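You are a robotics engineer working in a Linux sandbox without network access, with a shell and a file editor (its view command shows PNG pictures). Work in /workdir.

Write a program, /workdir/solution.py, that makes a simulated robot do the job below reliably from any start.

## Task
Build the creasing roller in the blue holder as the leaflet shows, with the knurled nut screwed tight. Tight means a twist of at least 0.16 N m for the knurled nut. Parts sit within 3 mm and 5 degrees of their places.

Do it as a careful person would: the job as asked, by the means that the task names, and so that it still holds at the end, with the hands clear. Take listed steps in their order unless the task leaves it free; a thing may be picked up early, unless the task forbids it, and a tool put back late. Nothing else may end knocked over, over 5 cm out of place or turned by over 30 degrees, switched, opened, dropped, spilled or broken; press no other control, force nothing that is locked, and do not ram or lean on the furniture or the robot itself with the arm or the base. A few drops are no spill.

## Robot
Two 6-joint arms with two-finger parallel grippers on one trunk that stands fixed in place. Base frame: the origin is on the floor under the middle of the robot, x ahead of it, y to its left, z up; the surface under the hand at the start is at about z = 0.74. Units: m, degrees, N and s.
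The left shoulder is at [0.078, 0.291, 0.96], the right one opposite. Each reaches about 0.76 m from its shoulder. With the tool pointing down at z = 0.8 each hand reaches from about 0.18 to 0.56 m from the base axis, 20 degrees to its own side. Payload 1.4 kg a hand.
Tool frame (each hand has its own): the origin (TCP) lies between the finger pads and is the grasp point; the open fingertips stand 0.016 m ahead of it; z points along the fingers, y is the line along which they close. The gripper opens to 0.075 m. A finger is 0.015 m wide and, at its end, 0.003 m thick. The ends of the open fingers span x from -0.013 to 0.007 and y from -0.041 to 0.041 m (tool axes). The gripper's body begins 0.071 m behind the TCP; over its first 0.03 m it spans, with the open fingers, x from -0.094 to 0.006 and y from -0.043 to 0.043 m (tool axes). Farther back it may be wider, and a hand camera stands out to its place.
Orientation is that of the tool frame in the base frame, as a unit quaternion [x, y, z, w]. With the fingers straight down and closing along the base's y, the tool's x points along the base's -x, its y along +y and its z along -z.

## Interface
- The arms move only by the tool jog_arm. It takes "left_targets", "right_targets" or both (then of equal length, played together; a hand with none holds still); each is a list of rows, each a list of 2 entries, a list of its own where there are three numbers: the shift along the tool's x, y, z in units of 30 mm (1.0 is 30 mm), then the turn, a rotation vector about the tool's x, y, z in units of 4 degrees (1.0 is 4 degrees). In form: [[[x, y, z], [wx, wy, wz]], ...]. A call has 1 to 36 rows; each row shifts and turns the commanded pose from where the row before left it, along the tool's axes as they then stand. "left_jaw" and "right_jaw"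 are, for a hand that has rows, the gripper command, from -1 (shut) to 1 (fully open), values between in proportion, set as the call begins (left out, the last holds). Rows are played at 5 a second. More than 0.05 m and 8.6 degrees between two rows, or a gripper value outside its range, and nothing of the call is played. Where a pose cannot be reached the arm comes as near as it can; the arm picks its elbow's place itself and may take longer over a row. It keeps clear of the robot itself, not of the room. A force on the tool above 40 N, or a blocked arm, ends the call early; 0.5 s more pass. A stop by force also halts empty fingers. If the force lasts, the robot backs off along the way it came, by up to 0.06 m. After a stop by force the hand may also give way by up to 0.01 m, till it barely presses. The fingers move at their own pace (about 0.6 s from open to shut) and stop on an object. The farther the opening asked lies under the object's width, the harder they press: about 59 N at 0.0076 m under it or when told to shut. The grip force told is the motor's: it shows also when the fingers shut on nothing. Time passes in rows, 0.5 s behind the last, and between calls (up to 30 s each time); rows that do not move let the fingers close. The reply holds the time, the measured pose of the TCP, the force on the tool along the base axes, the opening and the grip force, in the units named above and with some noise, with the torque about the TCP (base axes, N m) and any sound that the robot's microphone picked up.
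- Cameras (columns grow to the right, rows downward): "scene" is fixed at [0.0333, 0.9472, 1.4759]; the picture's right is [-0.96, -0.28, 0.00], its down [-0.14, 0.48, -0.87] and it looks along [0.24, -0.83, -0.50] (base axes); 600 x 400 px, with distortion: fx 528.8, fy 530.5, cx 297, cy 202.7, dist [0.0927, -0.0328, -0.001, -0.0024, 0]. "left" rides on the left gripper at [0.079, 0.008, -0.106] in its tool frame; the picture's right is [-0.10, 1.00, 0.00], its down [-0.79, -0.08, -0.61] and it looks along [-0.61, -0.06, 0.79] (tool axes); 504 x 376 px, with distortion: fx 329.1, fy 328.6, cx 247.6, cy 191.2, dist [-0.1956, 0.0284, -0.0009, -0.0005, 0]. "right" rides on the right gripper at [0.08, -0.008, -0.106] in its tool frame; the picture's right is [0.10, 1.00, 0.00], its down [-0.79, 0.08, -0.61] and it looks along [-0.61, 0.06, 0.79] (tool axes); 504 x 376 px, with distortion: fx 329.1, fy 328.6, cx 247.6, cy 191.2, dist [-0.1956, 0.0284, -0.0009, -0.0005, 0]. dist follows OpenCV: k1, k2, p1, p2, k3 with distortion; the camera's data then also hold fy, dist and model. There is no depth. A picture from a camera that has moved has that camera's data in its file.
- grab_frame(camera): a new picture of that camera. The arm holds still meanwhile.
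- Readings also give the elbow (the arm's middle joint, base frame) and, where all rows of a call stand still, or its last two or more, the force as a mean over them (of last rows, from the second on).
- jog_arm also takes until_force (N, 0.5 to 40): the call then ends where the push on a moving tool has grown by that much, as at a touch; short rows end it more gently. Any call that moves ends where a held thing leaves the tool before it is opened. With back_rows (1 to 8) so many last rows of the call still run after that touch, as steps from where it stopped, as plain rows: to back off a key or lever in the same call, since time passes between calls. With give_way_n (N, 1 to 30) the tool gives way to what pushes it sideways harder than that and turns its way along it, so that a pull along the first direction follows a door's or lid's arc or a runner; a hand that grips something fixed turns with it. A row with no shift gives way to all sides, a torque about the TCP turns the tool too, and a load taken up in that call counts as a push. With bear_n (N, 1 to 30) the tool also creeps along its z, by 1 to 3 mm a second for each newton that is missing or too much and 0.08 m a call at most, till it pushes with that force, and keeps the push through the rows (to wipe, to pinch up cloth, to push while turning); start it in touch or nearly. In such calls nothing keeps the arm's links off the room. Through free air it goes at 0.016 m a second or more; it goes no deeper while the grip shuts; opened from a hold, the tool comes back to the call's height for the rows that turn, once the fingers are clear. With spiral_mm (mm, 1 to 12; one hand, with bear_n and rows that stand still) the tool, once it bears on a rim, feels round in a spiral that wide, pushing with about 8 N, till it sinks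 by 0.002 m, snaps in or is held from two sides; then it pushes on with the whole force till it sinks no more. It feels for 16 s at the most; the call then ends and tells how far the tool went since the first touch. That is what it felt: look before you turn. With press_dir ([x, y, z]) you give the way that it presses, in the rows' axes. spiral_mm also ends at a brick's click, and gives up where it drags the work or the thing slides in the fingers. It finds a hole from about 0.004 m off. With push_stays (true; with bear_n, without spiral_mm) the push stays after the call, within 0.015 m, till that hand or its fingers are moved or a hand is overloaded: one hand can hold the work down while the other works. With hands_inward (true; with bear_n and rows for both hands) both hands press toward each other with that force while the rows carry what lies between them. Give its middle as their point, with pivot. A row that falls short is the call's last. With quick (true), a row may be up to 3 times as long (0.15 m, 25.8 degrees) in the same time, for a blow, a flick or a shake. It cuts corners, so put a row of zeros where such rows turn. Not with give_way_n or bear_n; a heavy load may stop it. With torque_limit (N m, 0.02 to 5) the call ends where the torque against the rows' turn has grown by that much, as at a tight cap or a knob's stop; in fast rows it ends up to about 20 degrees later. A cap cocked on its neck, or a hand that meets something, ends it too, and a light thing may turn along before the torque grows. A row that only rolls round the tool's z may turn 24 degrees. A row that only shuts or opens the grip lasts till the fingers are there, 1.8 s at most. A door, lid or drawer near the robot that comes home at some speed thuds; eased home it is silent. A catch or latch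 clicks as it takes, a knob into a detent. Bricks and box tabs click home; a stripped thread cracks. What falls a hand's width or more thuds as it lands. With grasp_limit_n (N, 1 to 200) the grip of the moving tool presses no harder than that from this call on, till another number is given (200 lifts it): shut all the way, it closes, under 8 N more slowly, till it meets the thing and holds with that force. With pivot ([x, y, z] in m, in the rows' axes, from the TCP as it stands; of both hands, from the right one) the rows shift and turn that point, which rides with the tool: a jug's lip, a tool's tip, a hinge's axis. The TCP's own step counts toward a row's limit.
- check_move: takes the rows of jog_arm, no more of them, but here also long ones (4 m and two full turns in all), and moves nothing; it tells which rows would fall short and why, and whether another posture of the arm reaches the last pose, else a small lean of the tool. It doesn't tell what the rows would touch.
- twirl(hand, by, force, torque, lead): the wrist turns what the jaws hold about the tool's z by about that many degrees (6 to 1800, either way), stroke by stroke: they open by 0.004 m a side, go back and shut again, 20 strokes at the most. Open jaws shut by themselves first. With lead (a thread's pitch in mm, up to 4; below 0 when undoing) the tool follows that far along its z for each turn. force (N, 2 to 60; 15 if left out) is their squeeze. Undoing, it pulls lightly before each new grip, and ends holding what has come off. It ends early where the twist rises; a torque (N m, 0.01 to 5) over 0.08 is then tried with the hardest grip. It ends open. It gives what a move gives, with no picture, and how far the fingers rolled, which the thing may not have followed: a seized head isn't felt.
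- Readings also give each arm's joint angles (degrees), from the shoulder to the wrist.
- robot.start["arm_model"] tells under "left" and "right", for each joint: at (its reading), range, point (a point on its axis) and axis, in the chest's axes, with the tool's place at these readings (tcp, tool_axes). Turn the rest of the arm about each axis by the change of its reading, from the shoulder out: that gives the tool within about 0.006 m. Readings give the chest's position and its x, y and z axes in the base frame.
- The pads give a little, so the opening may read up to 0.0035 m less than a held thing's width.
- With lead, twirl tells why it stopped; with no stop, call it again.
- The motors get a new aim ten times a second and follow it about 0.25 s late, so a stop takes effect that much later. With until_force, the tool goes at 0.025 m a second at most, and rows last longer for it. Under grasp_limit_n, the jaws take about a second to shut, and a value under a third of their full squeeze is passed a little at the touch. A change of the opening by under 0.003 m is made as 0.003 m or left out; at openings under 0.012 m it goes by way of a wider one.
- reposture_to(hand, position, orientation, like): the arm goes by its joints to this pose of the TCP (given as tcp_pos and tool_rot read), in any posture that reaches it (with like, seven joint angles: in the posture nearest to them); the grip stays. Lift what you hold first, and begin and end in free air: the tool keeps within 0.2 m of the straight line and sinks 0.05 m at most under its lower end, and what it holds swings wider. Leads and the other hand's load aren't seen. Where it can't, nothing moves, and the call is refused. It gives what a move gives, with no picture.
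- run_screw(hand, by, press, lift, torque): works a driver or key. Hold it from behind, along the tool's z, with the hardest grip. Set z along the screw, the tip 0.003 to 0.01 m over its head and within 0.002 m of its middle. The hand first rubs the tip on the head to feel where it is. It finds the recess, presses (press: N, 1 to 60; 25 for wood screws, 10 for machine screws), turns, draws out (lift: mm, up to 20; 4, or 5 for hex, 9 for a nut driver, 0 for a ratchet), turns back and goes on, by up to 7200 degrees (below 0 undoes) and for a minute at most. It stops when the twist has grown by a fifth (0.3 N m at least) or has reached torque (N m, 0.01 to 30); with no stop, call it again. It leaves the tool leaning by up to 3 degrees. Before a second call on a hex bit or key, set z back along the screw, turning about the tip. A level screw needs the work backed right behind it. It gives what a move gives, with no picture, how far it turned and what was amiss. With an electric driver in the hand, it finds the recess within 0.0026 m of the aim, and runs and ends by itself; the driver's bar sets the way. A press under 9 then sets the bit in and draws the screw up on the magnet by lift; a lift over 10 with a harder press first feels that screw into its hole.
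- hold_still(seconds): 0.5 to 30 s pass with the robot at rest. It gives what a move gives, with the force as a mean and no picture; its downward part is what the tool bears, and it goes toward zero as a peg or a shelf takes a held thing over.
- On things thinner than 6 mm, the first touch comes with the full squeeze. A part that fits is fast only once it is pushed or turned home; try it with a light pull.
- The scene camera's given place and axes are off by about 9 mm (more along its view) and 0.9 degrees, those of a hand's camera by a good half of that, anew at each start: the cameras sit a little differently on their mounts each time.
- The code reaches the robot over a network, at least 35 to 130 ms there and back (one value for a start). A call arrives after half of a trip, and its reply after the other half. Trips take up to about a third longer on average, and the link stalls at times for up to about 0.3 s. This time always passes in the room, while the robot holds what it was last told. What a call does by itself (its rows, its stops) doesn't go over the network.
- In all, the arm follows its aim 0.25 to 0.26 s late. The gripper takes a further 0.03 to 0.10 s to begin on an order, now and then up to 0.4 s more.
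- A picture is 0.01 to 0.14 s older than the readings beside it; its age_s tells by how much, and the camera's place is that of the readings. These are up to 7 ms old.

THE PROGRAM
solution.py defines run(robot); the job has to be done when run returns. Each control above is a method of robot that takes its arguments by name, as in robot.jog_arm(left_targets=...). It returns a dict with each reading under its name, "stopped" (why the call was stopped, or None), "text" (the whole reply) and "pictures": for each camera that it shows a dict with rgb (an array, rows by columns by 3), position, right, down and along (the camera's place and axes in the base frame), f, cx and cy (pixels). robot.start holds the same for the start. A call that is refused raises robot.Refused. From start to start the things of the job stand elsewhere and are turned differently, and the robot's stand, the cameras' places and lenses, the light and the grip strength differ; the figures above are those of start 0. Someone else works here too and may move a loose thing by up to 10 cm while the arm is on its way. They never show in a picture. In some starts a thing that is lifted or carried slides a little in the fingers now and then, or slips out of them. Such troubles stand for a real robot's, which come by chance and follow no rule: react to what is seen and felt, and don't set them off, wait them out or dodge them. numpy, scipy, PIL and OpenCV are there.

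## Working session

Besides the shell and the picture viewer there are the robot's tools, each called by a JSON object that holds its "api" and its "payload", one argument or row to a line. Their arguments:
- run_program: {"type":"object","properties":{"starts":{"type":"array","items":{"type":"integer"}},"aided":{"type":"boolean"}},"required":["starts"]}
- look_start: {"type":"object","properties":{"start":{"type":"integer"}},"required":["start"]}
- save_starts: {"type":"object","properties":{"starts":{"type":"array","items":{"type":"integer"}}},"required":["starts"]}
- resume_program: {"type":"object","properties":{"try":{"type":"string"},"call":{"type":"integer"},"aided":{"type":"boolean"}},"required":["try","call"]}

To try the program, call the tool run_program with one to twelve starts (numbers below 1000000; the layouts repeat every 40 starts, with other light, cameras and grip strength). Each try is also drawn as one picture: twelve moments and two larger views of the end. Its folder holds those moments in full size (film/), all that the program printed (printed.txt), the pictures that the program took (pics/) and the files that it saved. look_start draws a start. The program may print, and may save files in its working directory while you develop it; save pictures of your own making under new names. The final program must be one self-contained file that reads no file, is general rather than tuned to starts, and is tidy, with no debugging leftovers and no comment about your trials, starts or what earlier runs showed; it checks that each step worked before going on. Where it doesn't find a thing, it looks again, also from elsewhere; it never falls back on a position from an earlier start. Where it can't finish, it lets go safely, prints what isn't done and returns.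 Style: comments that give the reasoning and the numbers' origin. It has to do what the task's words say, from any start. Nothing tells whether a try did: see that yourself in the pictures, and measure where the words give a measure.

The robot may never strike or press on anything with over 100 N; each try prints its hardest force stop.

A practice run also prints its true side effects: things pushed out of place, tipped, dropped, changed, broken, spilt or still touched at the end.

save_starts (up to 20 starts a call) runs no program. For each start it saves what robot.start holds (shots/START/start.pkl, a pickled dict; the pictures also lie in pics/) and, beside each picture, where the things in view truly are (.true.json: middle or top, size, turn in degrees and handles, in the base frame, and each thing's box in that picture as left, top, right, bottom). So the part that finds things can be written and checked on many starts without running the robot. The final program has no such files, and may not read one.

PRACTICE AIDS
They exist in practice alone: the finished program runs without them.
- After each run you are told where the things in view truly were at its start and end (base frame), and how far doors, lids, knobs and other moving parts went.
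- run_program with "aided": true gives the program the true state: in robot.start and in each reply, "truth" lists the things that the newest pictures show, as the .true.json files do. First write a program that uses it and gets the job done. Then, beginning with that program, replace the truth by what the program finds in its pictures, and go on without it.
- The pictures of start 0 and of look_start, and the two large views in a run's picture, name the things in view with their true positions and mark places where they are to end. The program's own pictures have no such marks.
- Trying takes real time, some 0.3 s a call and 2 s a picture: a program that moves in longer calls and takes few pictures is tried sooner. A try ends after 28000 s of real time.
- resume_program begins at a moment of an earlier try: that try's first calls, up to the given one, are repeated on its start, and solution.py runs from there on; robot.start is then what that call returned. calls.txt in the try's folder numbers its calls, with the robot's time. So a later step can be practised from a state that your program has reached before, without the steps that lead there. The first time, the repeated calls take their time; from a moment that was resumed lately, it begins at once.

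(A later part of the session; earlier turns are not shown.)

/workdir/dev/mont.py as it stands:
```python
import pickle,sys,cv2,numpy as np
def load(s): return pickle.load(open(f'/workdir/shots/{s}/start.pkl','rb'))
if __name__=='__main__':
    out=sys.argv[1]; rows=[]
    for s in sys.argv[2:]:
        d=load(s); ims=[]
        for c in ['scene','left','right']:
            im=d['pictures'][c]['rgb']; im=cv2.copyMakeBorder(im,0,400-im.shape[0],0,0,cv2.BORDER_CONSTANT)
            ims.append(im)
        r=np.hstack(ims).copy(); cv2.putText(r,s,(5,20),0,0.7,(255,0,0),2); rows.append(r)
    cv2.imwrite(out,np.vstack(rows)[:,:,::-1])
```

View /workdir/v/m0.png

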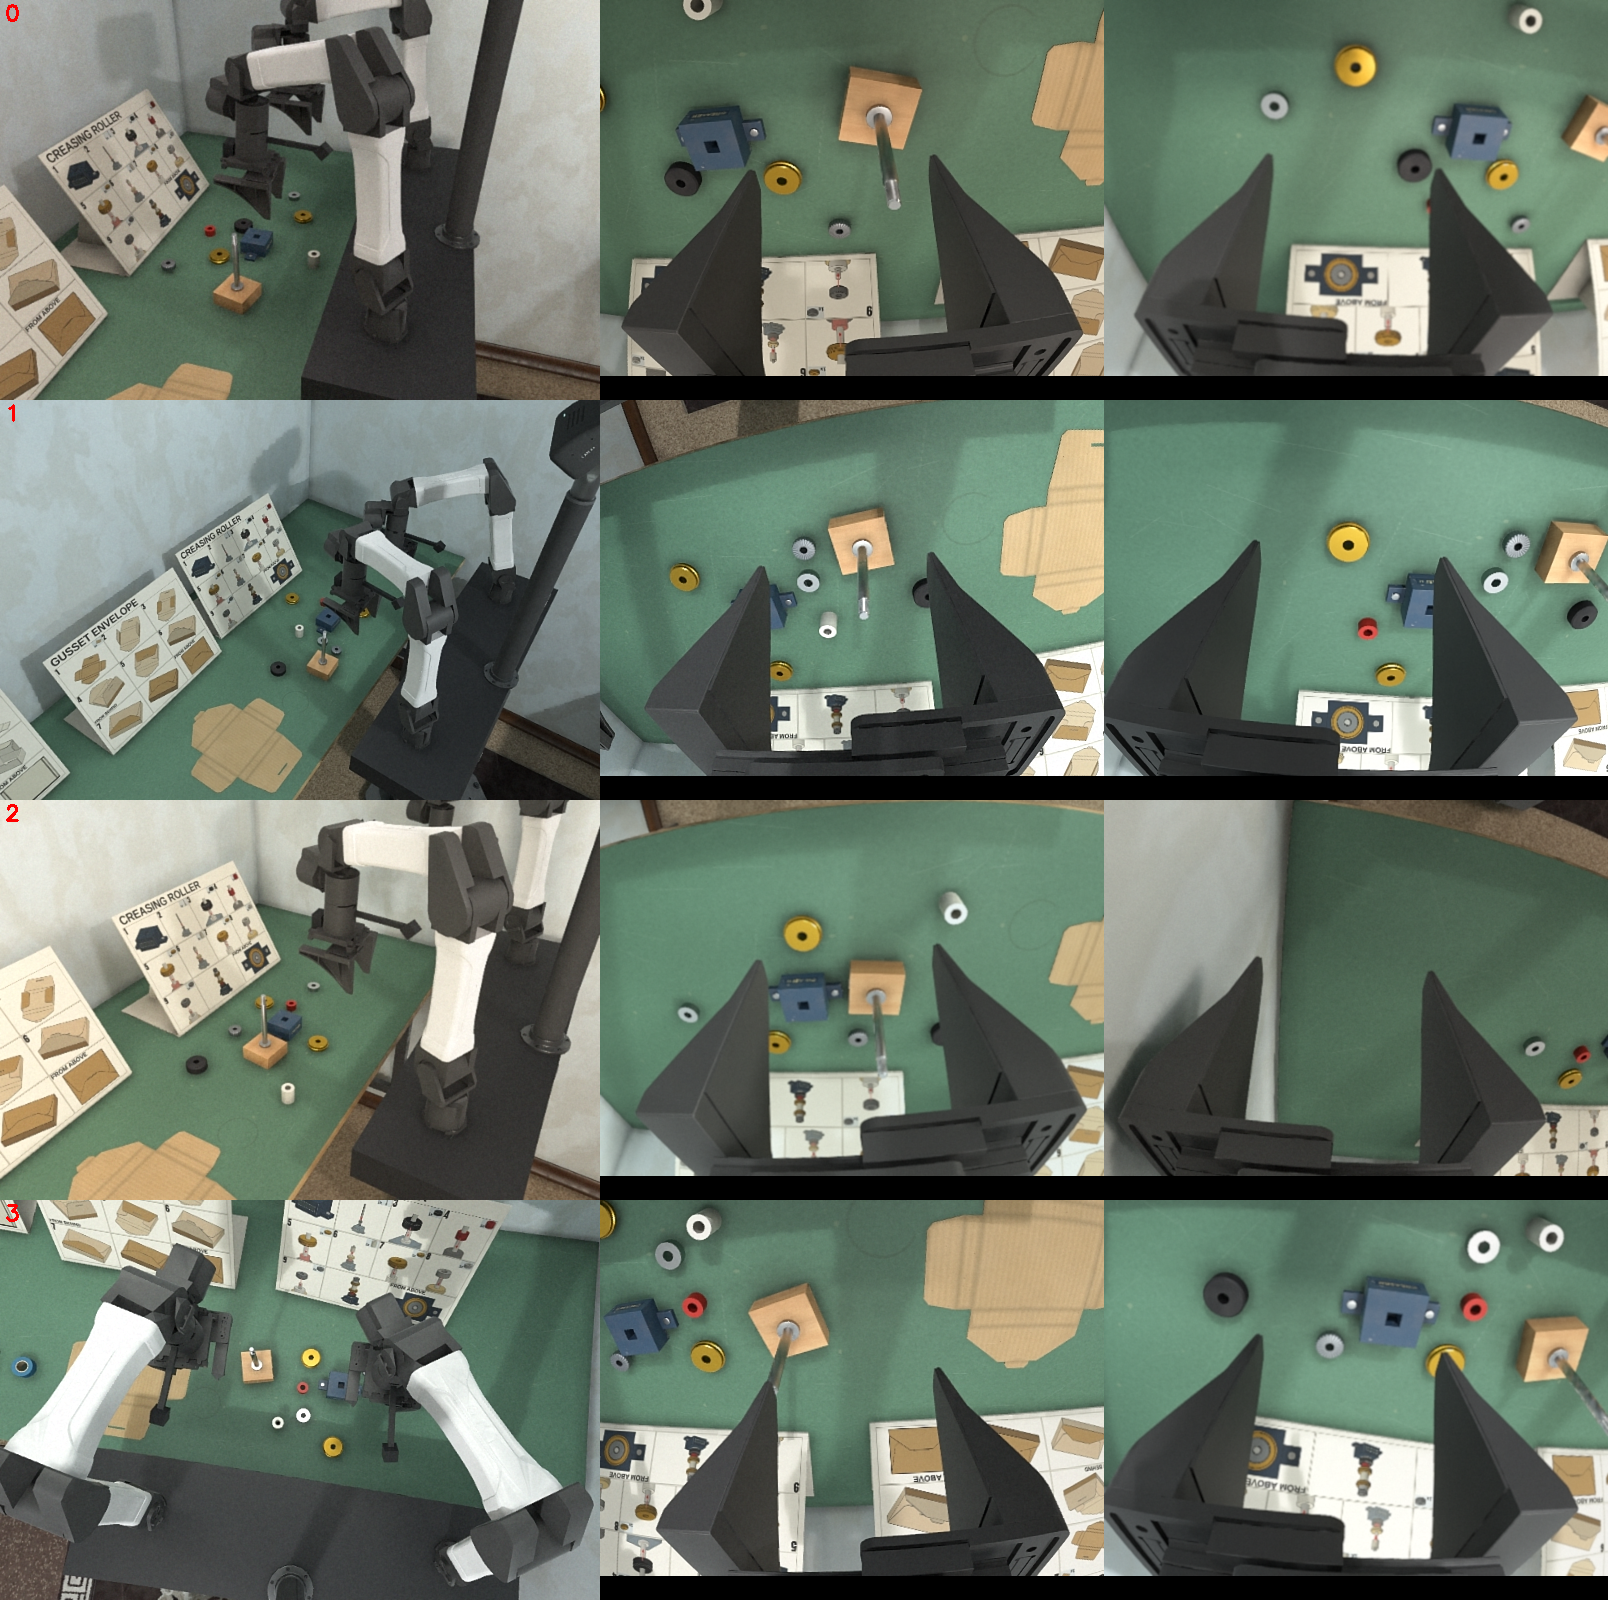

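View /workdir/v/m1.png

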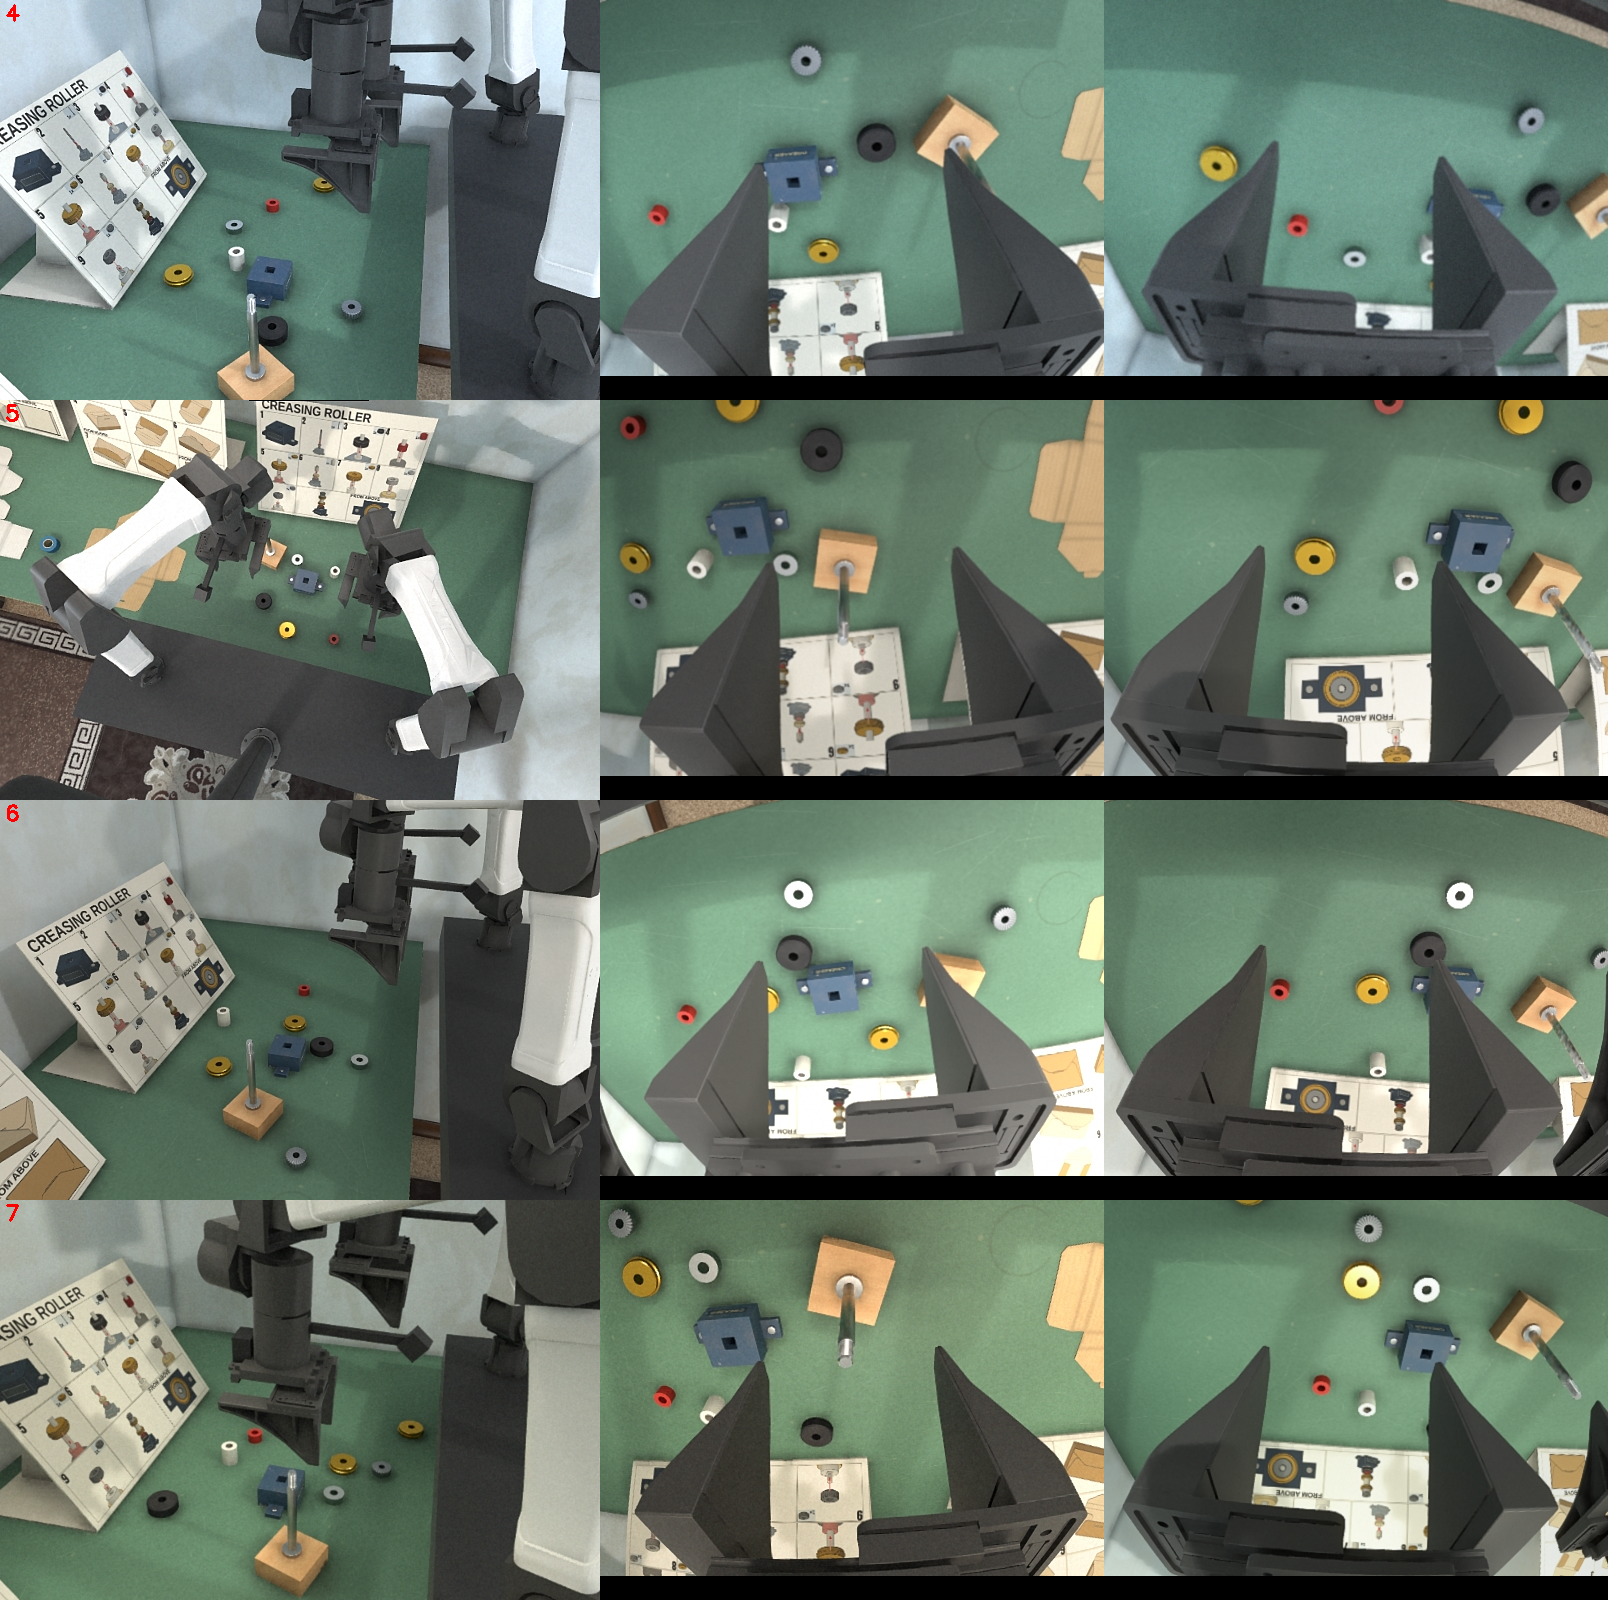

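```bash
cd /workdir; python3 - <<'E'
import sys; sys.path.insert(0,'dev')
from mont import *
for k in range(2):
    ims=[]
    for s in range(20*k,20*k+20):
        im=load(s)['pictures']['scene']['rgb']; im=cv2.resize(im,(450,300),interpolation=cv2.INTER_AREA); cv2.putText(im,str(s),(5,20),0,0.7,(255,0,0),2); ims.append(im)
    cv2.imwrite(f'v/sc{k}.png',np.vstack([np.hstack(ims[i:i+4]) for i in range(0,20,4)])[:,:,::-1])
for s in range(40):
    d=load(s); p=d['pictures']
    print(s,p['scene']['position'],p['scene']['f'],p['left']['f'],p['right']['f'],d['left_tcp_pos'],d['right_tcp_pos'],d['chest position'], p['left']['rgb'].shape)
E
```

```text
0 [0.0333 0.9472 1.4759] 528.8 329.1 329.1 [0.2979, 0.1508, 0.9669] [0.2962, -0.1531, 1.005] [-0.0002, 0.0, 0.96] (376, 504, 3)
1 [-0.0949  1.0612  1.98  ] 528.8 329.1 329.1 [0.2832, 0.1774, 1.0202] [0.3133, -0.1131, 0.9669] [0.0001, -0.0, 0.96] (376, 504, 3)
2 [-0.0408  0.9537  1.5148] 528.8 329.1 329.1 [0.2797, 0.1812, 0.9991] [0.2914, -0.4168, 0.9635] [-0.0, -0.0001, 0.9599] (376, 504, 3)
3 [0.1821 0.0246 1.7066] 411.9 329.1 329.1 [0.3189, 0.231, 0.9951] [0.3173, -0.1041, 0.9664] [-0.0, 0.0, 0.96] (376, 504, 3)
4 [0.2383 0.7273 1.3179] 528.8 329.1 329.1 [0.2859, 0.1729, 0.9952] [0.2672, -0.0577, 0.9668] [0.0001, 0.0001, 0.9599] (376, 504, 3)
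5 [ 0.1252 -0.0418  1.6999] 347.8 329.1 329.1 [0.3037, 0.1362, 1.0153] [0.2989, -0.1473, 0.9671] [-0.0, -0.0001, 0.96] (376, 504, 3)
6 [0.2579 0.7388 1.335 ] 490.0 329.1 329.1 [0.2562, 0.0907, 0.9977] [0.2556, -0.0926, 1.0137] [0.0002, -0.0001, 0.9601] (376, 504, 3)
7 [0.2093 0.6261 1.3043] 528.8 329.1 329.1 [0.3025, 0.1421, 0.967] [0.2468, -0.1171, 1.0259] [0.0, 0.0001, 0.9602] (376, 504, 3)
8 [0.1998 0.8978 1.5497] 528.8 329.1 329.1 [0.3215, 0.0876, 0.9667] [0.3508, -0.2386, 0.9669] [-0.0001, -0.0001, 0.9601] (376, 504, 3)
9 [0.0245 0.8655 1.4948] 528.8 329.1 329.1 [0.2641, 0.0684, 0.9677] [0.3136, -0.2391, 0.9669] [-0.0, -0.0002, 0.9598] (376, 504, 3)
10 [0.2363 0.6226 1.3354] 528.8 329.1 329.1 [0.2994, 0.1479, 1.0272] [0.2961, -0.154, 1.0003] [-0.0, -0.0001, 0.9598] (376, 504, 3)
11 [ 0.0719 -0.1913  1.7609] 528.8 329.1 329.1 [0.3145, 0.2943, 0.967] [0.3014, -0.3917, 0.9634] [0.0, -0.0002, 0.96] (376, 504, 3)
12 [0.0817 0.9313 1.5907] 528.8 329.1 329.1 [0.2558, 0.0927, 1.021] [0.3173, -0.1002, 0.9669] [-0.0002, 0.0, 0.9598] (376, 504, 3)
13 [-0.1556  0.2689  2.0934] 528.8 329.1 329.1 [0.2824, 0.4322, 0.964] [0.2978, -0.1487, 0.9991] [-0.0001, -0.0, 0.96] (376, 504, 3)
14 [0.055  1.2718 1.7001] 528.8 329.1 329.1 [0.3383, 0.2992, 0.9674] [0.2958, -0.4043, 0.9636] [0.0001, 0.0, 0.9601] (376, 504, 3)
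15 [0.2174 0.6811 1.3986] 463.8 329.1 329.1 [0.2881, 0.1676, 1.0276] [0.2867, -0.4215, 0.9948] [0.0001, -0.0002, 0.9602] (376, 504, 3)
16 [0.2114 0.7564 1.4359] 455.4 329.1 329.1 [0.3029, 0.1379, 1.0024] [0.2619, -0.0721, 0.9929] [-0.0002, -0.0001, 0.96] (376, 504, 3)
17 [-0.24    1.1148  2.0149] 528.8 329.1 329.1 [0.3001, 0.1451, 1.0049] [0.3097, -0.1224, 0.9671] [-0.0002, -0.0001, 0.9599] (376, 504, 3)
18 [0.2013 0.693  1.4686] 528.8 329.1 329.1 [0.296, 0.1534, 1.0236] [0.31, -0.1213, 0.9672] [-0.0, -0.0, 0.9599] (376, 504, 3)
19 [-0.0959  0.8507  1.5318] 528.8 329.1 329.1 [0.303, 0.2521, 0.9667] [0.2716, -0.0273, 0.967] [0.0001, -0.0001, 0.9599] (376, 504, 3)
20 [0.2747 0.6158 1.32  ] 528.8 329.1 329.1 [0.3185, 0.0958, 0.9674] [0.3433, -0.1931, 0.9646] [-0.0001, -0.0, 0.9601] (376, 504, 3)
21 [0.1564 0.7212 1.7764] 528.8 329.1 329.1 [0.2534, 0.099, 1.0204] [0.3115, -0.1189, 0.9671] [0.0001, 0.0, 0.9599] (376, 504, 3)
22 [ 0.1784 -0.0067  1.7238] 430.2 329.1 329.1 [0.3083, 0.2439, 0.966] [0.2699, -0.0331, 0.9908] [0.0001, 0.0001, 0.9598] (376, 504, 3)
23 [0.351  0.6755 1.119 ] 528.8 329.1 329.1 [0.3221, 0.0918, 0.9666] [0.2959, -0.1517, 1.0227] [0.0001, 0.0002, 0.9602] (376, 504, 3)
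24 [-7.4300e-02  4.0000e-04  2.0183e+00] 528.8 329.1 329.1 [0.2978, 0.1515, 0.9667] [0.299, -0.1494, 0.9667] [0.0, -0.0, 0.96] (376, 504, 3)
25 [0.0155 0.6341 1.1731] 528.8 329.1 329.1 [0.3065, 0.1381, 0.967] [0.2471, -0.1165, 1.0269] [-0.0, 0.0, 0.9599] (376, 504, 3)
26 [-0.0773  0.03    2.0351] 528.8 329.1 329.1 [0.333, 0.2104, 0.9661] [0.2688, -0.0501, 0.9666] [-0.0001, 0.0, 0.9599] (376, 504, 3)
27 [ 0.0934 -0.3276  2.0071] 528.8 329.1 329.1 [0.3017, 0.1438, 0.9879] [0.3175, -0.1031, 0.9667] [-0.0002, 0.0003, 0.96] (376, 504, 3)
28 [0.3115 0.6146 1.3641] 528.8 329.1 329.1 [0.267, 0.0577, 1.003] [0.3494, -0.1823, 0.9664] [-0.0001, 0.0002, 0.9599] (376, 504, 3)
29 [-0.0962  1.1752  1.9135] 528.8 329.1 329.1 [0.2997, 0.1473, 0.9673] [0.2518, -0.1035, 1.0223] [0.0001, -0.0001, 0.96] (376, 504, 3)
30 [-0.016   1.2725  1.7657] 528.8 329.1 329.1 [0.3302, 0.3101, 0.9946] [0.3037, -0.3882, 0.9636] [0.0001, 0.0001, 0.9599] (376, 504, 3)
31 [0.3667 0.667  1.3404] 494.0 329.1 329.1 [0.2612, 0.0727, 0.9944] [0.3262, -0.2226, 1.0089] [-0.0, -0.0, 0.9601] (376, 504, 3)
32 [-0.1862  0.8185  1.6402] 528.8 329.1 329.1 [0.3187, 0.0961, 0.9668] [0.2552, -0.0943, 1.0022] [-0.0001, -0.0001, 0.96] (376, 504, 3)
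33 [ 0.0541 -0.227   1.6944] 417.3 329.1 329.1 [0.3398, 0.2001, 0.967] [0.309, -0.1197, 0.9669] [0.0002, 0.0002, 0.9601] (376, 504, 3)
34 [0.2347 0.7065 1.3294] 528.8 329.1 329.1 [0.2905, 0.1644, 0.9896] [0.3104, -0.1216, 0.9671] [0.0, -0.0002, 0.9601] (376, 504, 3)
35 [0.2262 0.5633 1.3532] 528.8 329.1 329.1 [0.2728, 0.0191, 0.9676] [0.2903, -0.2666, 1.0144] [-0.0001, 0.0, 0.9601] (376, 504, 3)
36 [0.0355 0.8128 1.5371] 528.8 329.1 329.1 [0.2675, 0.0526, 0.9676] [0.3423, -0.1939, 0.9669] [0.0, -0.0001, 0.9599] (376, 504, 3)
37 [-0.2057  1.0558  1.82  ] 528.8 329.1 329.1 [0.3068, 0.1302, 0.9674] [0.3192, -0.0979, 0.9668] [0.0001, 0.0, 0.9601] (376, 504, 3)
38 [0.0407 0.8962 1.633 ] 528.8 329.1 329.1 [0.2969, 0.2583, 1.0163] [0.2965, -0.4085, 0.9633] [-0.0001, -0.0002, 0.96] (376, 504, 3)
39 [0.128  0.8943 1.5901] 528.8 329.1 329.1 [0.3444, 0.1952, 0.9665] [0.2829, -0.4295, 0.9647] [-0.0002, 0.0, 0.9599] (376, 504, 3)
```

View /workdir/v/sc0.png

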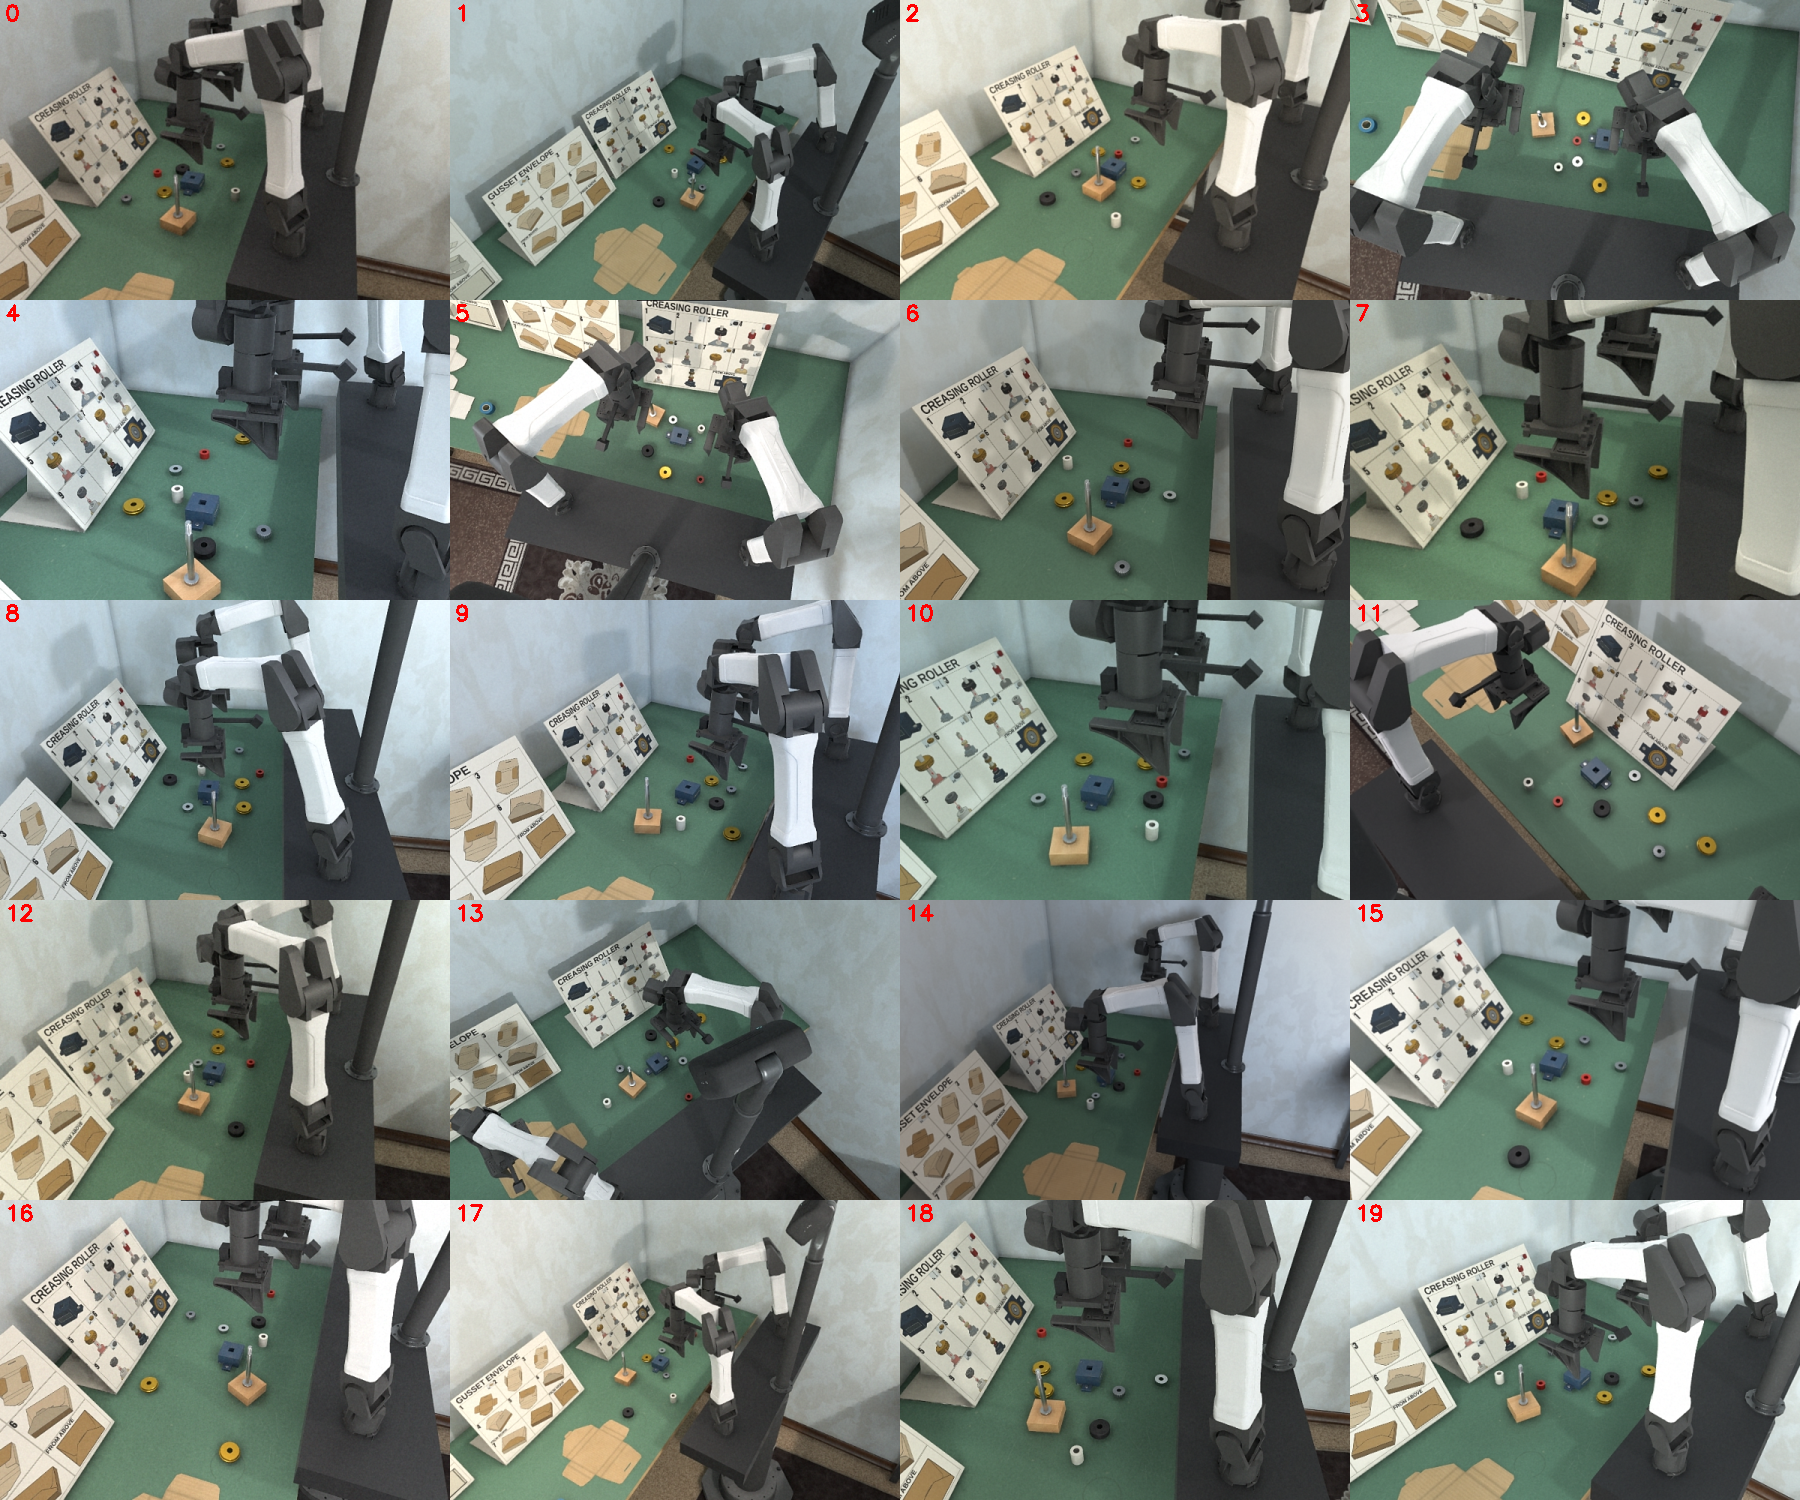

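```bash
cd /workdir; cat > dev/base.py <<'E'
import numpy as np, pickle, time, os
from scipy.spatial.transform import Rotation as Rot
DOWN=np.diag([-1.,1,-1])
def pose(r,h): return np.array(r[h+'_tcp_pos']), Rot.from_quat(r[h+'_tool_rot']).as_matrix()
def rows_between(p0,R0,p1,R1,step=0.03,dstep=6.0,nmin=1):
    rv=Rot.from_matrix(R0.T@R1).as_rotvec()
    n=max(nmin,int(np.ceil(np.linalg.norm(p1-p0)/step)),int(np.ceil(np.degrees(np.linalg.norm(rv))/dstep)))
    rows=[]
    for i in range(n):
        Ri=R0@Rot.from_rotvec(rv*i/n).as_matrix()
        rows.append([list(Ri.T@(p1-p0)/n/0.03),list(np.degrees(rv)/n/4)])
    return rows
def R_(ax,deg): return Rot.from_euler(ax,deg,degrees=True).as_matrix()
E
cat > solution.py <<'E'
import sys,os,time
print(os.getcwd(), os.listdir('.'))
sys.path.insert(0,'/workdir/dev')
import numpy as np, pickle
from scipy.spatial.transform import Rotation as Rot
DOWN=np.diag([-1.,1,-1])
def pose(r,h): return np.array(r[h+'_tcp_pos']), Rot.from_quat(r[h+'_tool_rot']).as_matrix()
def rows_between(p0,R0,p1,R1,step=0.03,dstep=6.0,nmin=1):
    rv=Rot.from_matrix(R0.T@R1).as_rotvec()
    n=max(nmin,int(np.ceil(np.linalg.norm(p1-p0)/step)),int(np.ceil(np.degrees(np.linalg.norm(rv))/dstep)))
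    rows=[]
    for i in range(n):
        Ri=R0@Rot.from_rotvec(rv*i/n).as_matrix()
        rows.append([[float(v) for v in Ri.T@(p1-p0)/n/0.03],[float(v) for v in np.degrees(rv)/n/4]])
    return rows
def R_(ax,deg): return Rot.from_euler(ax,deg,degrees=True).as_matrix()
def run(robot):
    try:
        import base; print('import ok')
    except Exception as e: print('no import',e)
    r=robot.start
    print(r.keys()); print(r.get('truth'))
    print([a for a in dir(robot) if not a.startswith('_')])
    h='right'
    p,R=pose(r,h)
    for tp,tR in [((0.42,-0.06,1.05),R_('y',-45)@DOWN),((0.50,-0.10,1.05),R_('y',-55)@DOWN),((0.50,-0.02,1.05),R_('y',-55)@DOWN),((0.50,-0.02,0.97),R_('y',-55)@DOWN),((0.50,-0.12,0.97),R_('y',-55)@DOWN)]:
        tp=np.array(tp)
        rows=rows_between(p,R,tp,tR)
        print(robot.check_move(right_targets=rows)['text'])
        t=time.time()
        r=robot.jog_arm(right_targets=rows); p,R=tp,tR
        print('jog',time.time()-t,r['text'],list(r['pictures']),r.keys())
        q,Q=pose(r,h); print('err',q-p,np.degrees(Rot.from_matrix(Q@R.T).as_rotvec()))
        t=time.time(); g=robot.grab_frame(camera=h); print('grab',time.time()-t,g['text'],g.keys())
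    for i in range(3):
        r=robot.jog_arm(right_targets=[[[0,0,0],[0,0,0]]])
        q,Q=pose(r,h); print('err',q-p,np.degrees(Rot.from_matrix(Q@R.T).as_rotvec()))
E
```

```text
(no output)
```

{"api": "run_program", "payload": {
  "starts": [8],
  "aided": true
}}

```text
start 8: the program ran to its end; ended at 11 s after 18 calls; force stops 0; side effects: none; picture: runs/004_start8/film.png
truly, at the start (base frame, m): steel spindle middle [0.343, 0.122, 0.824], turned -107.0 degrees; feed wheel middle [0.524, -0.101, 0.749], turned 37.0 degrees; short spacer middle [0.234, -0.164, 0.748], turned -80.0 degrees; creasing wheel middle [0.288, -0.105, 0.747], turned -173.0 degrees; long spacer middle [0.428, -0.153, 0.756], turned -128.0 degrees; creasing wheel middle [0.273, 0.009, 0.747], turned -93.0 degrees; steel collar middle [0.439, 0.024, 0.746], turned -156.0 degrees; knurled nut middle [0.315, -0.29, 0.747], turned 112.0 degrees; spindle block middle [0.343, 0.122, 0.755], turned -107.0 degrees; gusset envelope right flap middle [0.349, 0.331, 0.741], turned to -0.0 degrees (shut 90.0, open 0.0); gusset envelope right gusset middle [0.349, 0.36, 0.741], turned to -0.0 degrees (shut 90.0, open 0.0); leaflet middle [0.702, -0.095, 0.873], turned -96.0 degrees; gusset envelope middle [0.349, 0.45, 0.741], turned -90.0 degrees; gusset envelope bottom gusset middle [0.281, 0.45, 0.741], turned to 0.0 degrees (shut 90.0, open 0.0); gusset envelope bottom flap middle [0.233, 0.45, 0.741], turned to 0.0 degrees (shut 90.0, open 0.0); gusset envelope top gusset middle [0.419, 0.45, 0.741], turned to 0.0 degrees (shut 90.0, open 0.0)
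truly, at the end (base frame, m): steel spindle middle [0.343, 0.122, 0.824], turned -107.0 degrees; feed wheel middle [0.524, -0.101, 0.749], turned 37.0 degrees; short spacer middle [0.234, -0.164, 0.748], turned -80.0 degrees; creasing wheel middle [0.288, -0.105, 0.747], turned -173.0 degrees; long spacer middle [0.428, -0.153, 0.756], turned -128.0 degrees; creasing wheel middle [0.273, 0.009, 0.747], turned -93.0 degrees; steel collar middle [0.439, 0.024, 0.746], turned -156.0 degrees; knurled nut middle [0.315, -0.29, 0.747], turned 112.0 degrees; spindle block middle [0.343, 0.122, 0.755], turned -107.0 degrees; leaflet middle [0.702, -0.095, 0.873], turned -96.0 degrees; gusset envelope right flap middle [0.349, 0.331, 0.741], turned to -0.0 degrees (shut 90.0, open 0.0); gusset envelope right gusset middle [0.349, 0.36, 0.741], turned to -0.0 degrees (shut 90.0, open 0.0); gusset envelope middle [0.349, 0.45, 0.741], turned -90.0 degrees; gusset envelope bottom gusset middle [0.281, 0.45, 0.741], turned to 0.0 degrees (shut 90.0, open 0.0); gusset envelope bottom flap middle [0.233, 0.45, 0.741], turned to 0.0 degrees (shut 90.0, open 0.0); gusset envelope top gusset middle [0.419, 0.45, 0.741], turned to 0.0 degrees (shut 90.0, open 0.0)
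truly, parts that move: gusset envelope right flap turns from 90 (shut) to 0 (open) degrees: -0 at the start, -0 to -0 on the way, -0 at the end; gusset envelope right gusset turns from 90 (shut) to 0 (open) degrees: -0 at the start, -0 to -0 on the way, -0 at the end; gusset envelope bottom gusset turns from 90 (shut) to 0 (open) degrees: 0 at the start, 0 to 0 on the way, 0 at the end; gusset envelope bottom flap turns from 90 (shut) to 0 (open) degrees: 0 at the start, 0 to 0 on the way, 0 at the end; gusset envelope top gusset turns from 90 (shut) to 0 (open) degrees: 0 at the start, 0 to 0 on the way, 0 at the end
her arm; short by 0.026 m and 0.0 degrees)
right joints allow a turn about the tool's z of: [90.0, 0.0]
chest position: [-0.0001, -0.0001, 0.9601]
chest axes: [[1.0, 0.0, 0.0], [0.0, 1.0, 0.0], [0.0, 0.0, 1.0]] [] dict_keys(['stopped', 'text', 'clock', 'left_tcp_pos', 'left_tool_rot', 'left_wrist_force', 'left_ft_torque', 'left_opening', 'left_gripper_force', 'left_joint angles', 'left_elbow', 'right_tcp_pos', 'right_tool_rot', 'right_wrist_force', 'right_ft_torque', 'right_opening', 'right_gripper_force', 'right_joint angles', 'right_elbow', 'right hand out of reach, approached as far as the arm can', "right joints allow a turn about the tool's z of", 'chest position', 'chest axes', 'truth', 'pictures'])
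err [-0.0012  0.0005  0.0576] [ 0.20326599 -0.02612234  0.10581358]
grab 0.45726847648620605 taken dict_keys(['stopped', 'text', 'taken', 'truth', 'pictures'])
every row is in reach
jog 0.701784610748291 clock: 8.3
left_tcp_pos: [0.3216, 0.0877, 0.9667]
left_tool_rot: [0.0, 1.0, -0.003, -0.003]
left_wrist_force: [0.1, 0.5, -0.6]
left_ft_torque: [0.01, -0.01, 0.0]
left_opening: 0.075
left_gripper_force: 0.0
left_joint angles: [34.6, 22.3, 0.0, 80.9, 76.9, 89.6, 34.6]
left_elbow: [0.159, 0.2319, 1.204]
right_tcp_pos: [0.4986, -0.1201, 1.0228]
right_tool_rot: [0.0, 0.888, -0.001, 0.46]
right_wrist_force: [3.5, 3.0, 1.1]
right_ft_torque: [0.01, 0.02, -0.05]
right_opening: 0.075
right_gripper_force: 0.1
right_joint angles: [28.8, 9.9, 0.0, 98.1, 20.9, 113.3, 17.6]
right_elbow: [0.1169, -0.268, 1.2199]
right joints allow a turn about the tool's z of: [100.0, -140.0]
chest position: [-0.0001, -0.0001, 0.9601]
chest axes: [[1.0, 0.0, 0.0], [0.0, 1.0, 0.0], [0.0, 0.0, 1.0]] [] dict_keys(['stopped', 'text', 'clock', 'left_tcp_pos', 'left_tool_rot', 'left_wrist_force', 'left_ft_torque', 'left_opening', 'left_gripper_force', 'left_joint angles', 'left_elbow', 'right_tcp_pos', 'right_tool_rot', 'right_wrist_force', 'right_ft_torque', 'right_opening', 'right_gripper_force', 'right_joint angles', 'right_elbow', "right joints allow a turn about the tool's z of", 'chest position', 'chest axes', 'truth', 'pictures'])
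err [-0.0014 -0.0001  0.0528] [-0.10163667  0.23005876 -0.0529087 ]
grab 0.434185266494751 taken dict_keys(['stopped', 'text', 'taken', 'truth', 'pictures'])
err [-0.0015  0.      0.0525] [-0.04875039  0.33184806 -0.15461649]
err [-0.0015  0.      0.0525] [-0.04875039  0.33184806 -0.15461649]
err [-0.0015  0.      0.0525] [-0.04875039  0.33184806 -0.15461649]
```

```bash
cd /workdir; ls -R runs/004_start8; cut -c1-900 runs/004_start8/printed.txt | grep -v "^left_\|^chest" | head -150; cat runs/004_start8/calls.txt | cut -c1-300
```

```text
runs/004_start8:
calls.txt
film
film.png
pics
printed.txt
solution.py

runs/004_start8/film:
00_0s.png
01_0s.png
02_5s.png
03_5s.png
04_5s.png
05_5s.png
06_11s.png
07_11s.png
08_11s.png
09_11s.png
10_11s.png
11_11s.png

runs/004_start8/pics:
000_left.json
000_left.png
000_right.json
000_right.png
000_scene.json
000_scene.png
003_right.json
003_right.png
006_right.json
006_right.png
010_right.json
010_right.png
013_right.json
013_right.png
016_right.json
016_right.png
/workdir/runs/004_start8 ['.link', 'solution.py', 'printed.txt', 'pics']
import ok
dict_keys(['stopped', 'text', 'clock', 'left_tcp_pos', 'left_tool_rot', 'left_wrist_force', 'left_ft_torque', 'left_opening', 'left_gripper_force', 'left_joint angles', 'left_elbow', 'right_tcp_pos', 'right_tool_rot', 'right_wrist_force', 'right_ft_torque', 'right_opening', 'right_gripper_force', 'right_joint angles', 'right_elbow', 'chest position', 'chest axes', 'truth', 'pictures', 'arm_model'])
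[{'name': 'steel spindle', 'centre': [0.343, 0.122, 0.824], 'size': [0.026, 0.026, 0.153], 'yaw': -107.0, 'tilt': 0, 'foot_top_z': [0.748, 0.901]}, {'name': 'feed wheel', 'centre': [0.524, -0.101, 0.749], 'size': [0.046, 0.046, 0.018], 'yaw': 37.0, 'tilt': 0, 'foot_top_z': [0.74, 0.758]}, {'name': 'short spacer', 'centre': [0.234, -0.164, 0.748], 'size': [0.026, 0.026, 0.016], 'yaw': -80.0, 'tilt': 0, 'foot_top_z': [0.74, 0.756]}, {'name': 'creasing wheel', 'centre': [0.288, -0.105, 0.747], 'size': [0.048, 0.048, 0.014], 'yaw': -173.0, 'tilt': 0, 'foot_top_z': [0.74, 0.754]}, {'name': 'long spacer', 'centre': [0.428, -0.153, 0.756], 'size': [0.026, 0.026, 0.032], 'yaw': -128.0, 'tilt': 0, 'foot_top_z': [0.74, 0.772]}, {'name': 'creasing wheel', 'centre': [0.273, 0.009, 0.747], 'size': [0.048, 0.048, 0.014], 'yaw': -93.0, 'tilt': 0, 'foot_top_z': [0.74, 0.754]}, {'name': 'steel collar', '
['Refused', 'start']
every row is in reach
jog 1.0469889640808105 clock: 2.3
right_tcp_pos: [0.4202, -0.0627, 1.0494]
right_tool_rot: [-0.001, 0.925, 0.001, 0.379]
right_wrist_force: [0.0, 0.5, 0.6]
right_ft_torque: [0.01, 0.06, 0.02]
right_opening: 0.075
right_gripper_force: 0.1
right_joint angles: [40.7, 10.8, 0.0, 84.2, 48.3, 117.1, 31.5]
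right_elbow: [0.112, -0.255, 1.219]
right joints allow a turn about the tool's z of: [80.0, 0.0]
err [ 0.0002 -0.0027 -0.0006] [0.06203939 0.43925764 0.14977633]
grab 0.594214916229248 taken dict_keys(['stopped', 'text', 'taken', 'truth', 'pictures'])
every row is in reach
jog 0.784203052520752 clock: 3.8
right_tcp_pos: [0.5002, -0.0985, 1.0523]
right_tool_rot: [0.002, 0.886, 0.001, 0.464]
right_wrist_force: [-2.8, -1.4, -1.5]
right_ft_torque: [-0.01, -0.01, -0.06]
right_opening: 0.075
right_gripper_force: 0.1
right_joint angles: [31.5, 12.2, 0.0, 88.9, 28.0, 115.4, 19.4]
right_elbow: [0.125, -0.26, 1.218]
right joints allow a turn about the tool's z of: [100.0, -140.0]
err [0.0002 0.0015 0.0023] [ 0.20743852 -0.28228416 -0.15035337]
grab 0.49727320671081543 taken dict_keys(['stopped', 'text', 'taken', 'truth', 'pictures'])
every row is in reach
jog 0.6422629356384277 clock: 5.4
right_tcp_pos: [0.4985, -0.0211, 1.051]
right_tool_rot: [0.0, 0.887, 0.003, 0.462]
right_wrist_force: [-3.0, -3.6, -2.3]
right_ft_torque: [0.05, -0.03, 0.03]
right_opening: 0.075
right_gripper_force: 0.0
right_joint angles: [40.4, 23.3, 0.0, 73.7, 35.3, 121.9, 26.0]
right_elbow: [0.155, -0.219, 1.2019]
right joints allow a turn about the tool's z of: [60.0, 0.0]
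err [-0.0015 -0.0011  0.001 ] [ 0.30489848 -0.0261223   0.1587201 ]
grab 0.5979568958282471 taken dict_keys(['stopped', 'text', 'taken', 'truth', 'pictures'])
right hand would fall short: row 2, 3 (row 2: the arm would meet the other arm; short by 0.027 m and 0.0 degrees; no clear posture reaches the last pose from here; it does with the tool turned by [6.0, 11.0, 9.0] degrees about the base axes)
jog 0.4610886573791504 clock: 6.7
right_tcp_pos: [0.4988, -0.0195, 1.0276]
right_tool_rot: [0.0, 0.887, 0.002, 0.462]
right_wrist_force: [2.8, 2.6, 1.8]
right_ft_torque: [-0.02, 0.07, 0.02]
right_opening: 0.075
right_gripper_force: 0.0
right_joint angles: [40.5, 23.2, 0.0, 79.1, 30.1, 122.0, 26.1]
right_elbow: [0.1538, -0.2189, 1.203]
right hand out of reach, approached as far as the arm can: row 2 (row 2: the arm would meet the other arm; short by 0.026 m and 0.0 degrees)
right joints allow a turn about the tool's z of: [90.0, 0.0]
err [-0.0012  0.0005  0.0576] [ 0.20326599 -0.02612234  0.10581358]
grab 0.45726847648620605 taken dict_keys(['stopped', 'text', 'taken', 'truth', 'pictures'])
every row is in reach
jog 0.701784610748291 clock: 8.3
right_tcp_pos: [0.4986, -0.1201, 1.0228]
right_tool_rot: [0.0, 0.888, -0.001, 0.46]
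right_wrist_force: [3.5, 3.0, 1.1]
right_ft_torque: [0.01, 0.02, -0.05]
right_opening: 0.075
right_gripper_force: 0.1
right_joint angles: [28.8, 9.9, 0.0, 98.1, 20.9, 113.3, 17.6]
right_elbow: [0.1169, -0.268, 1.2199]
right joints allow a turn about the tool's z of: [100.0, -140.0]
err [-0.0014 -0.0001  0.0528] [-0.10163667  0.23005876 -0.0529087 ]
grab 0.434185266494751 taken dict_keys(['stopped', 'text', 'taken', 'truth', 'pictures'])
err [-0.0015  0.      0.0525] [-0.04875039  0.33184806 -0.15461649]
err [-0.0015  0.      0.0525] [-0.04875039  0.33184806 -0.15461649]
err [-0.0015  0.      0.0525] [-0.04875039  0.33184806 -0.15461649]
1 0.1 s check_move
2 2.3 s jog_arm
3 2.5 s grab_frame
4 2.6 s check_move
5 3.8 s jog_arm
6 4.0 s grab_frame
7 4.1 s check_move
8 5.4 s jog_arm
9 5.5 s grab_frame
10 5.6 s check_move
11 6.7 s jog_arm
12 6.8 s grab_frame
13 6.9 s check_move
14 8.3 s jog_arm
15 8.5 s grab_frame
16 9.3 s jog_arm
17 10.2 s jog_arm
18 11.0 s jog_arm
```

View /workdir/runs/004_start8/film.png

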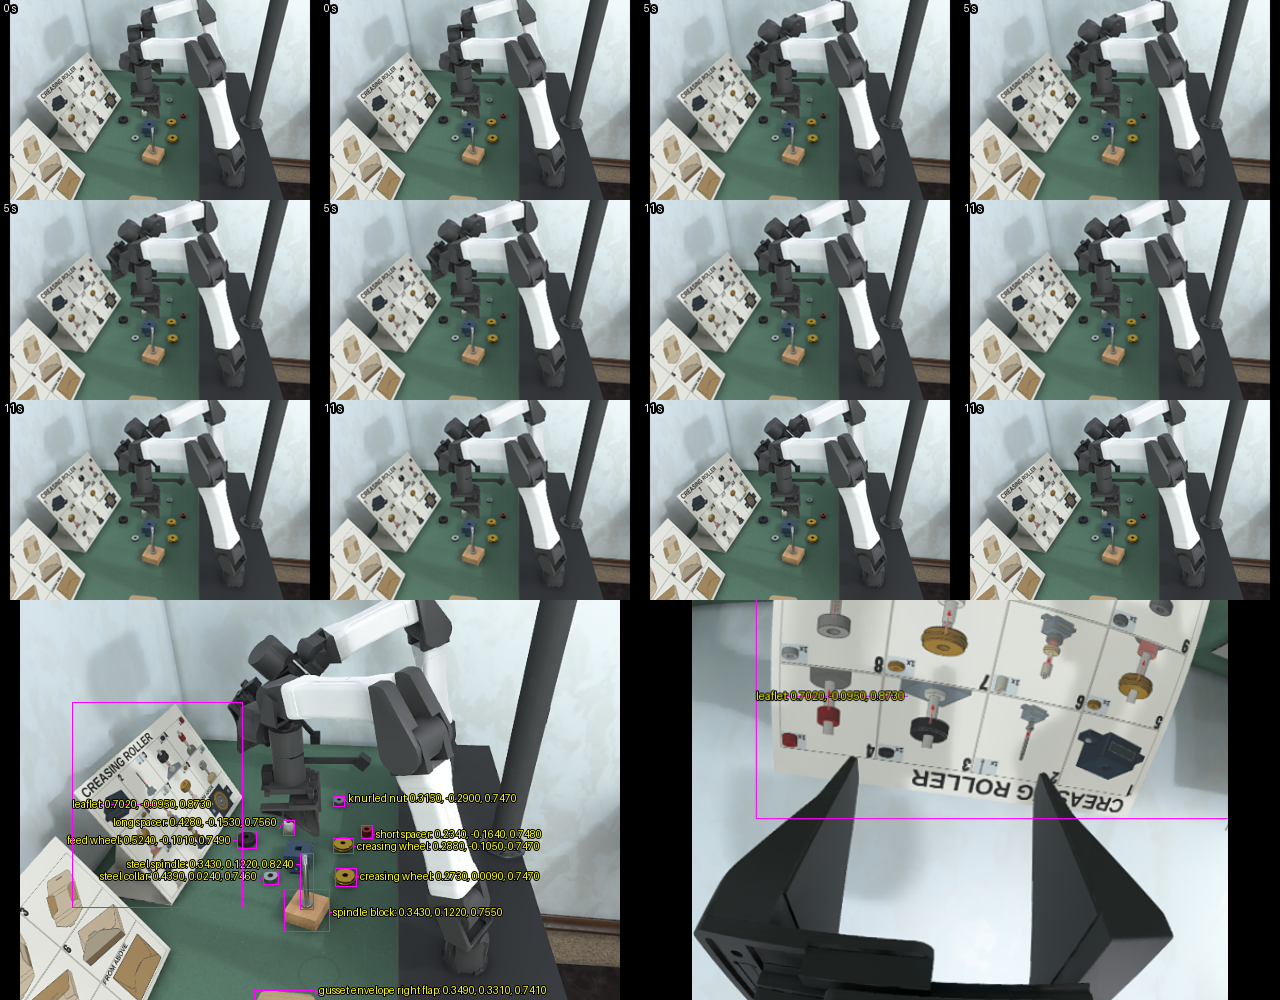

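```bash
cd /workdir; python3 - <<'E'
import cv2,numpy as np
ims=[cv2.resize(cv2.rotate(cv2.imread(f'runs/004_start8/pics/{n:03d}_right.png'),cv2.ROTATE_180)[100:],None,fx=2.5,fy=2.5,interpolation=cv2.INTER_CUBIC) for n in (3,16)]
cv2.imwrite('v/a.png',np.vstack(ims))
E
```

```text
(no output)
```

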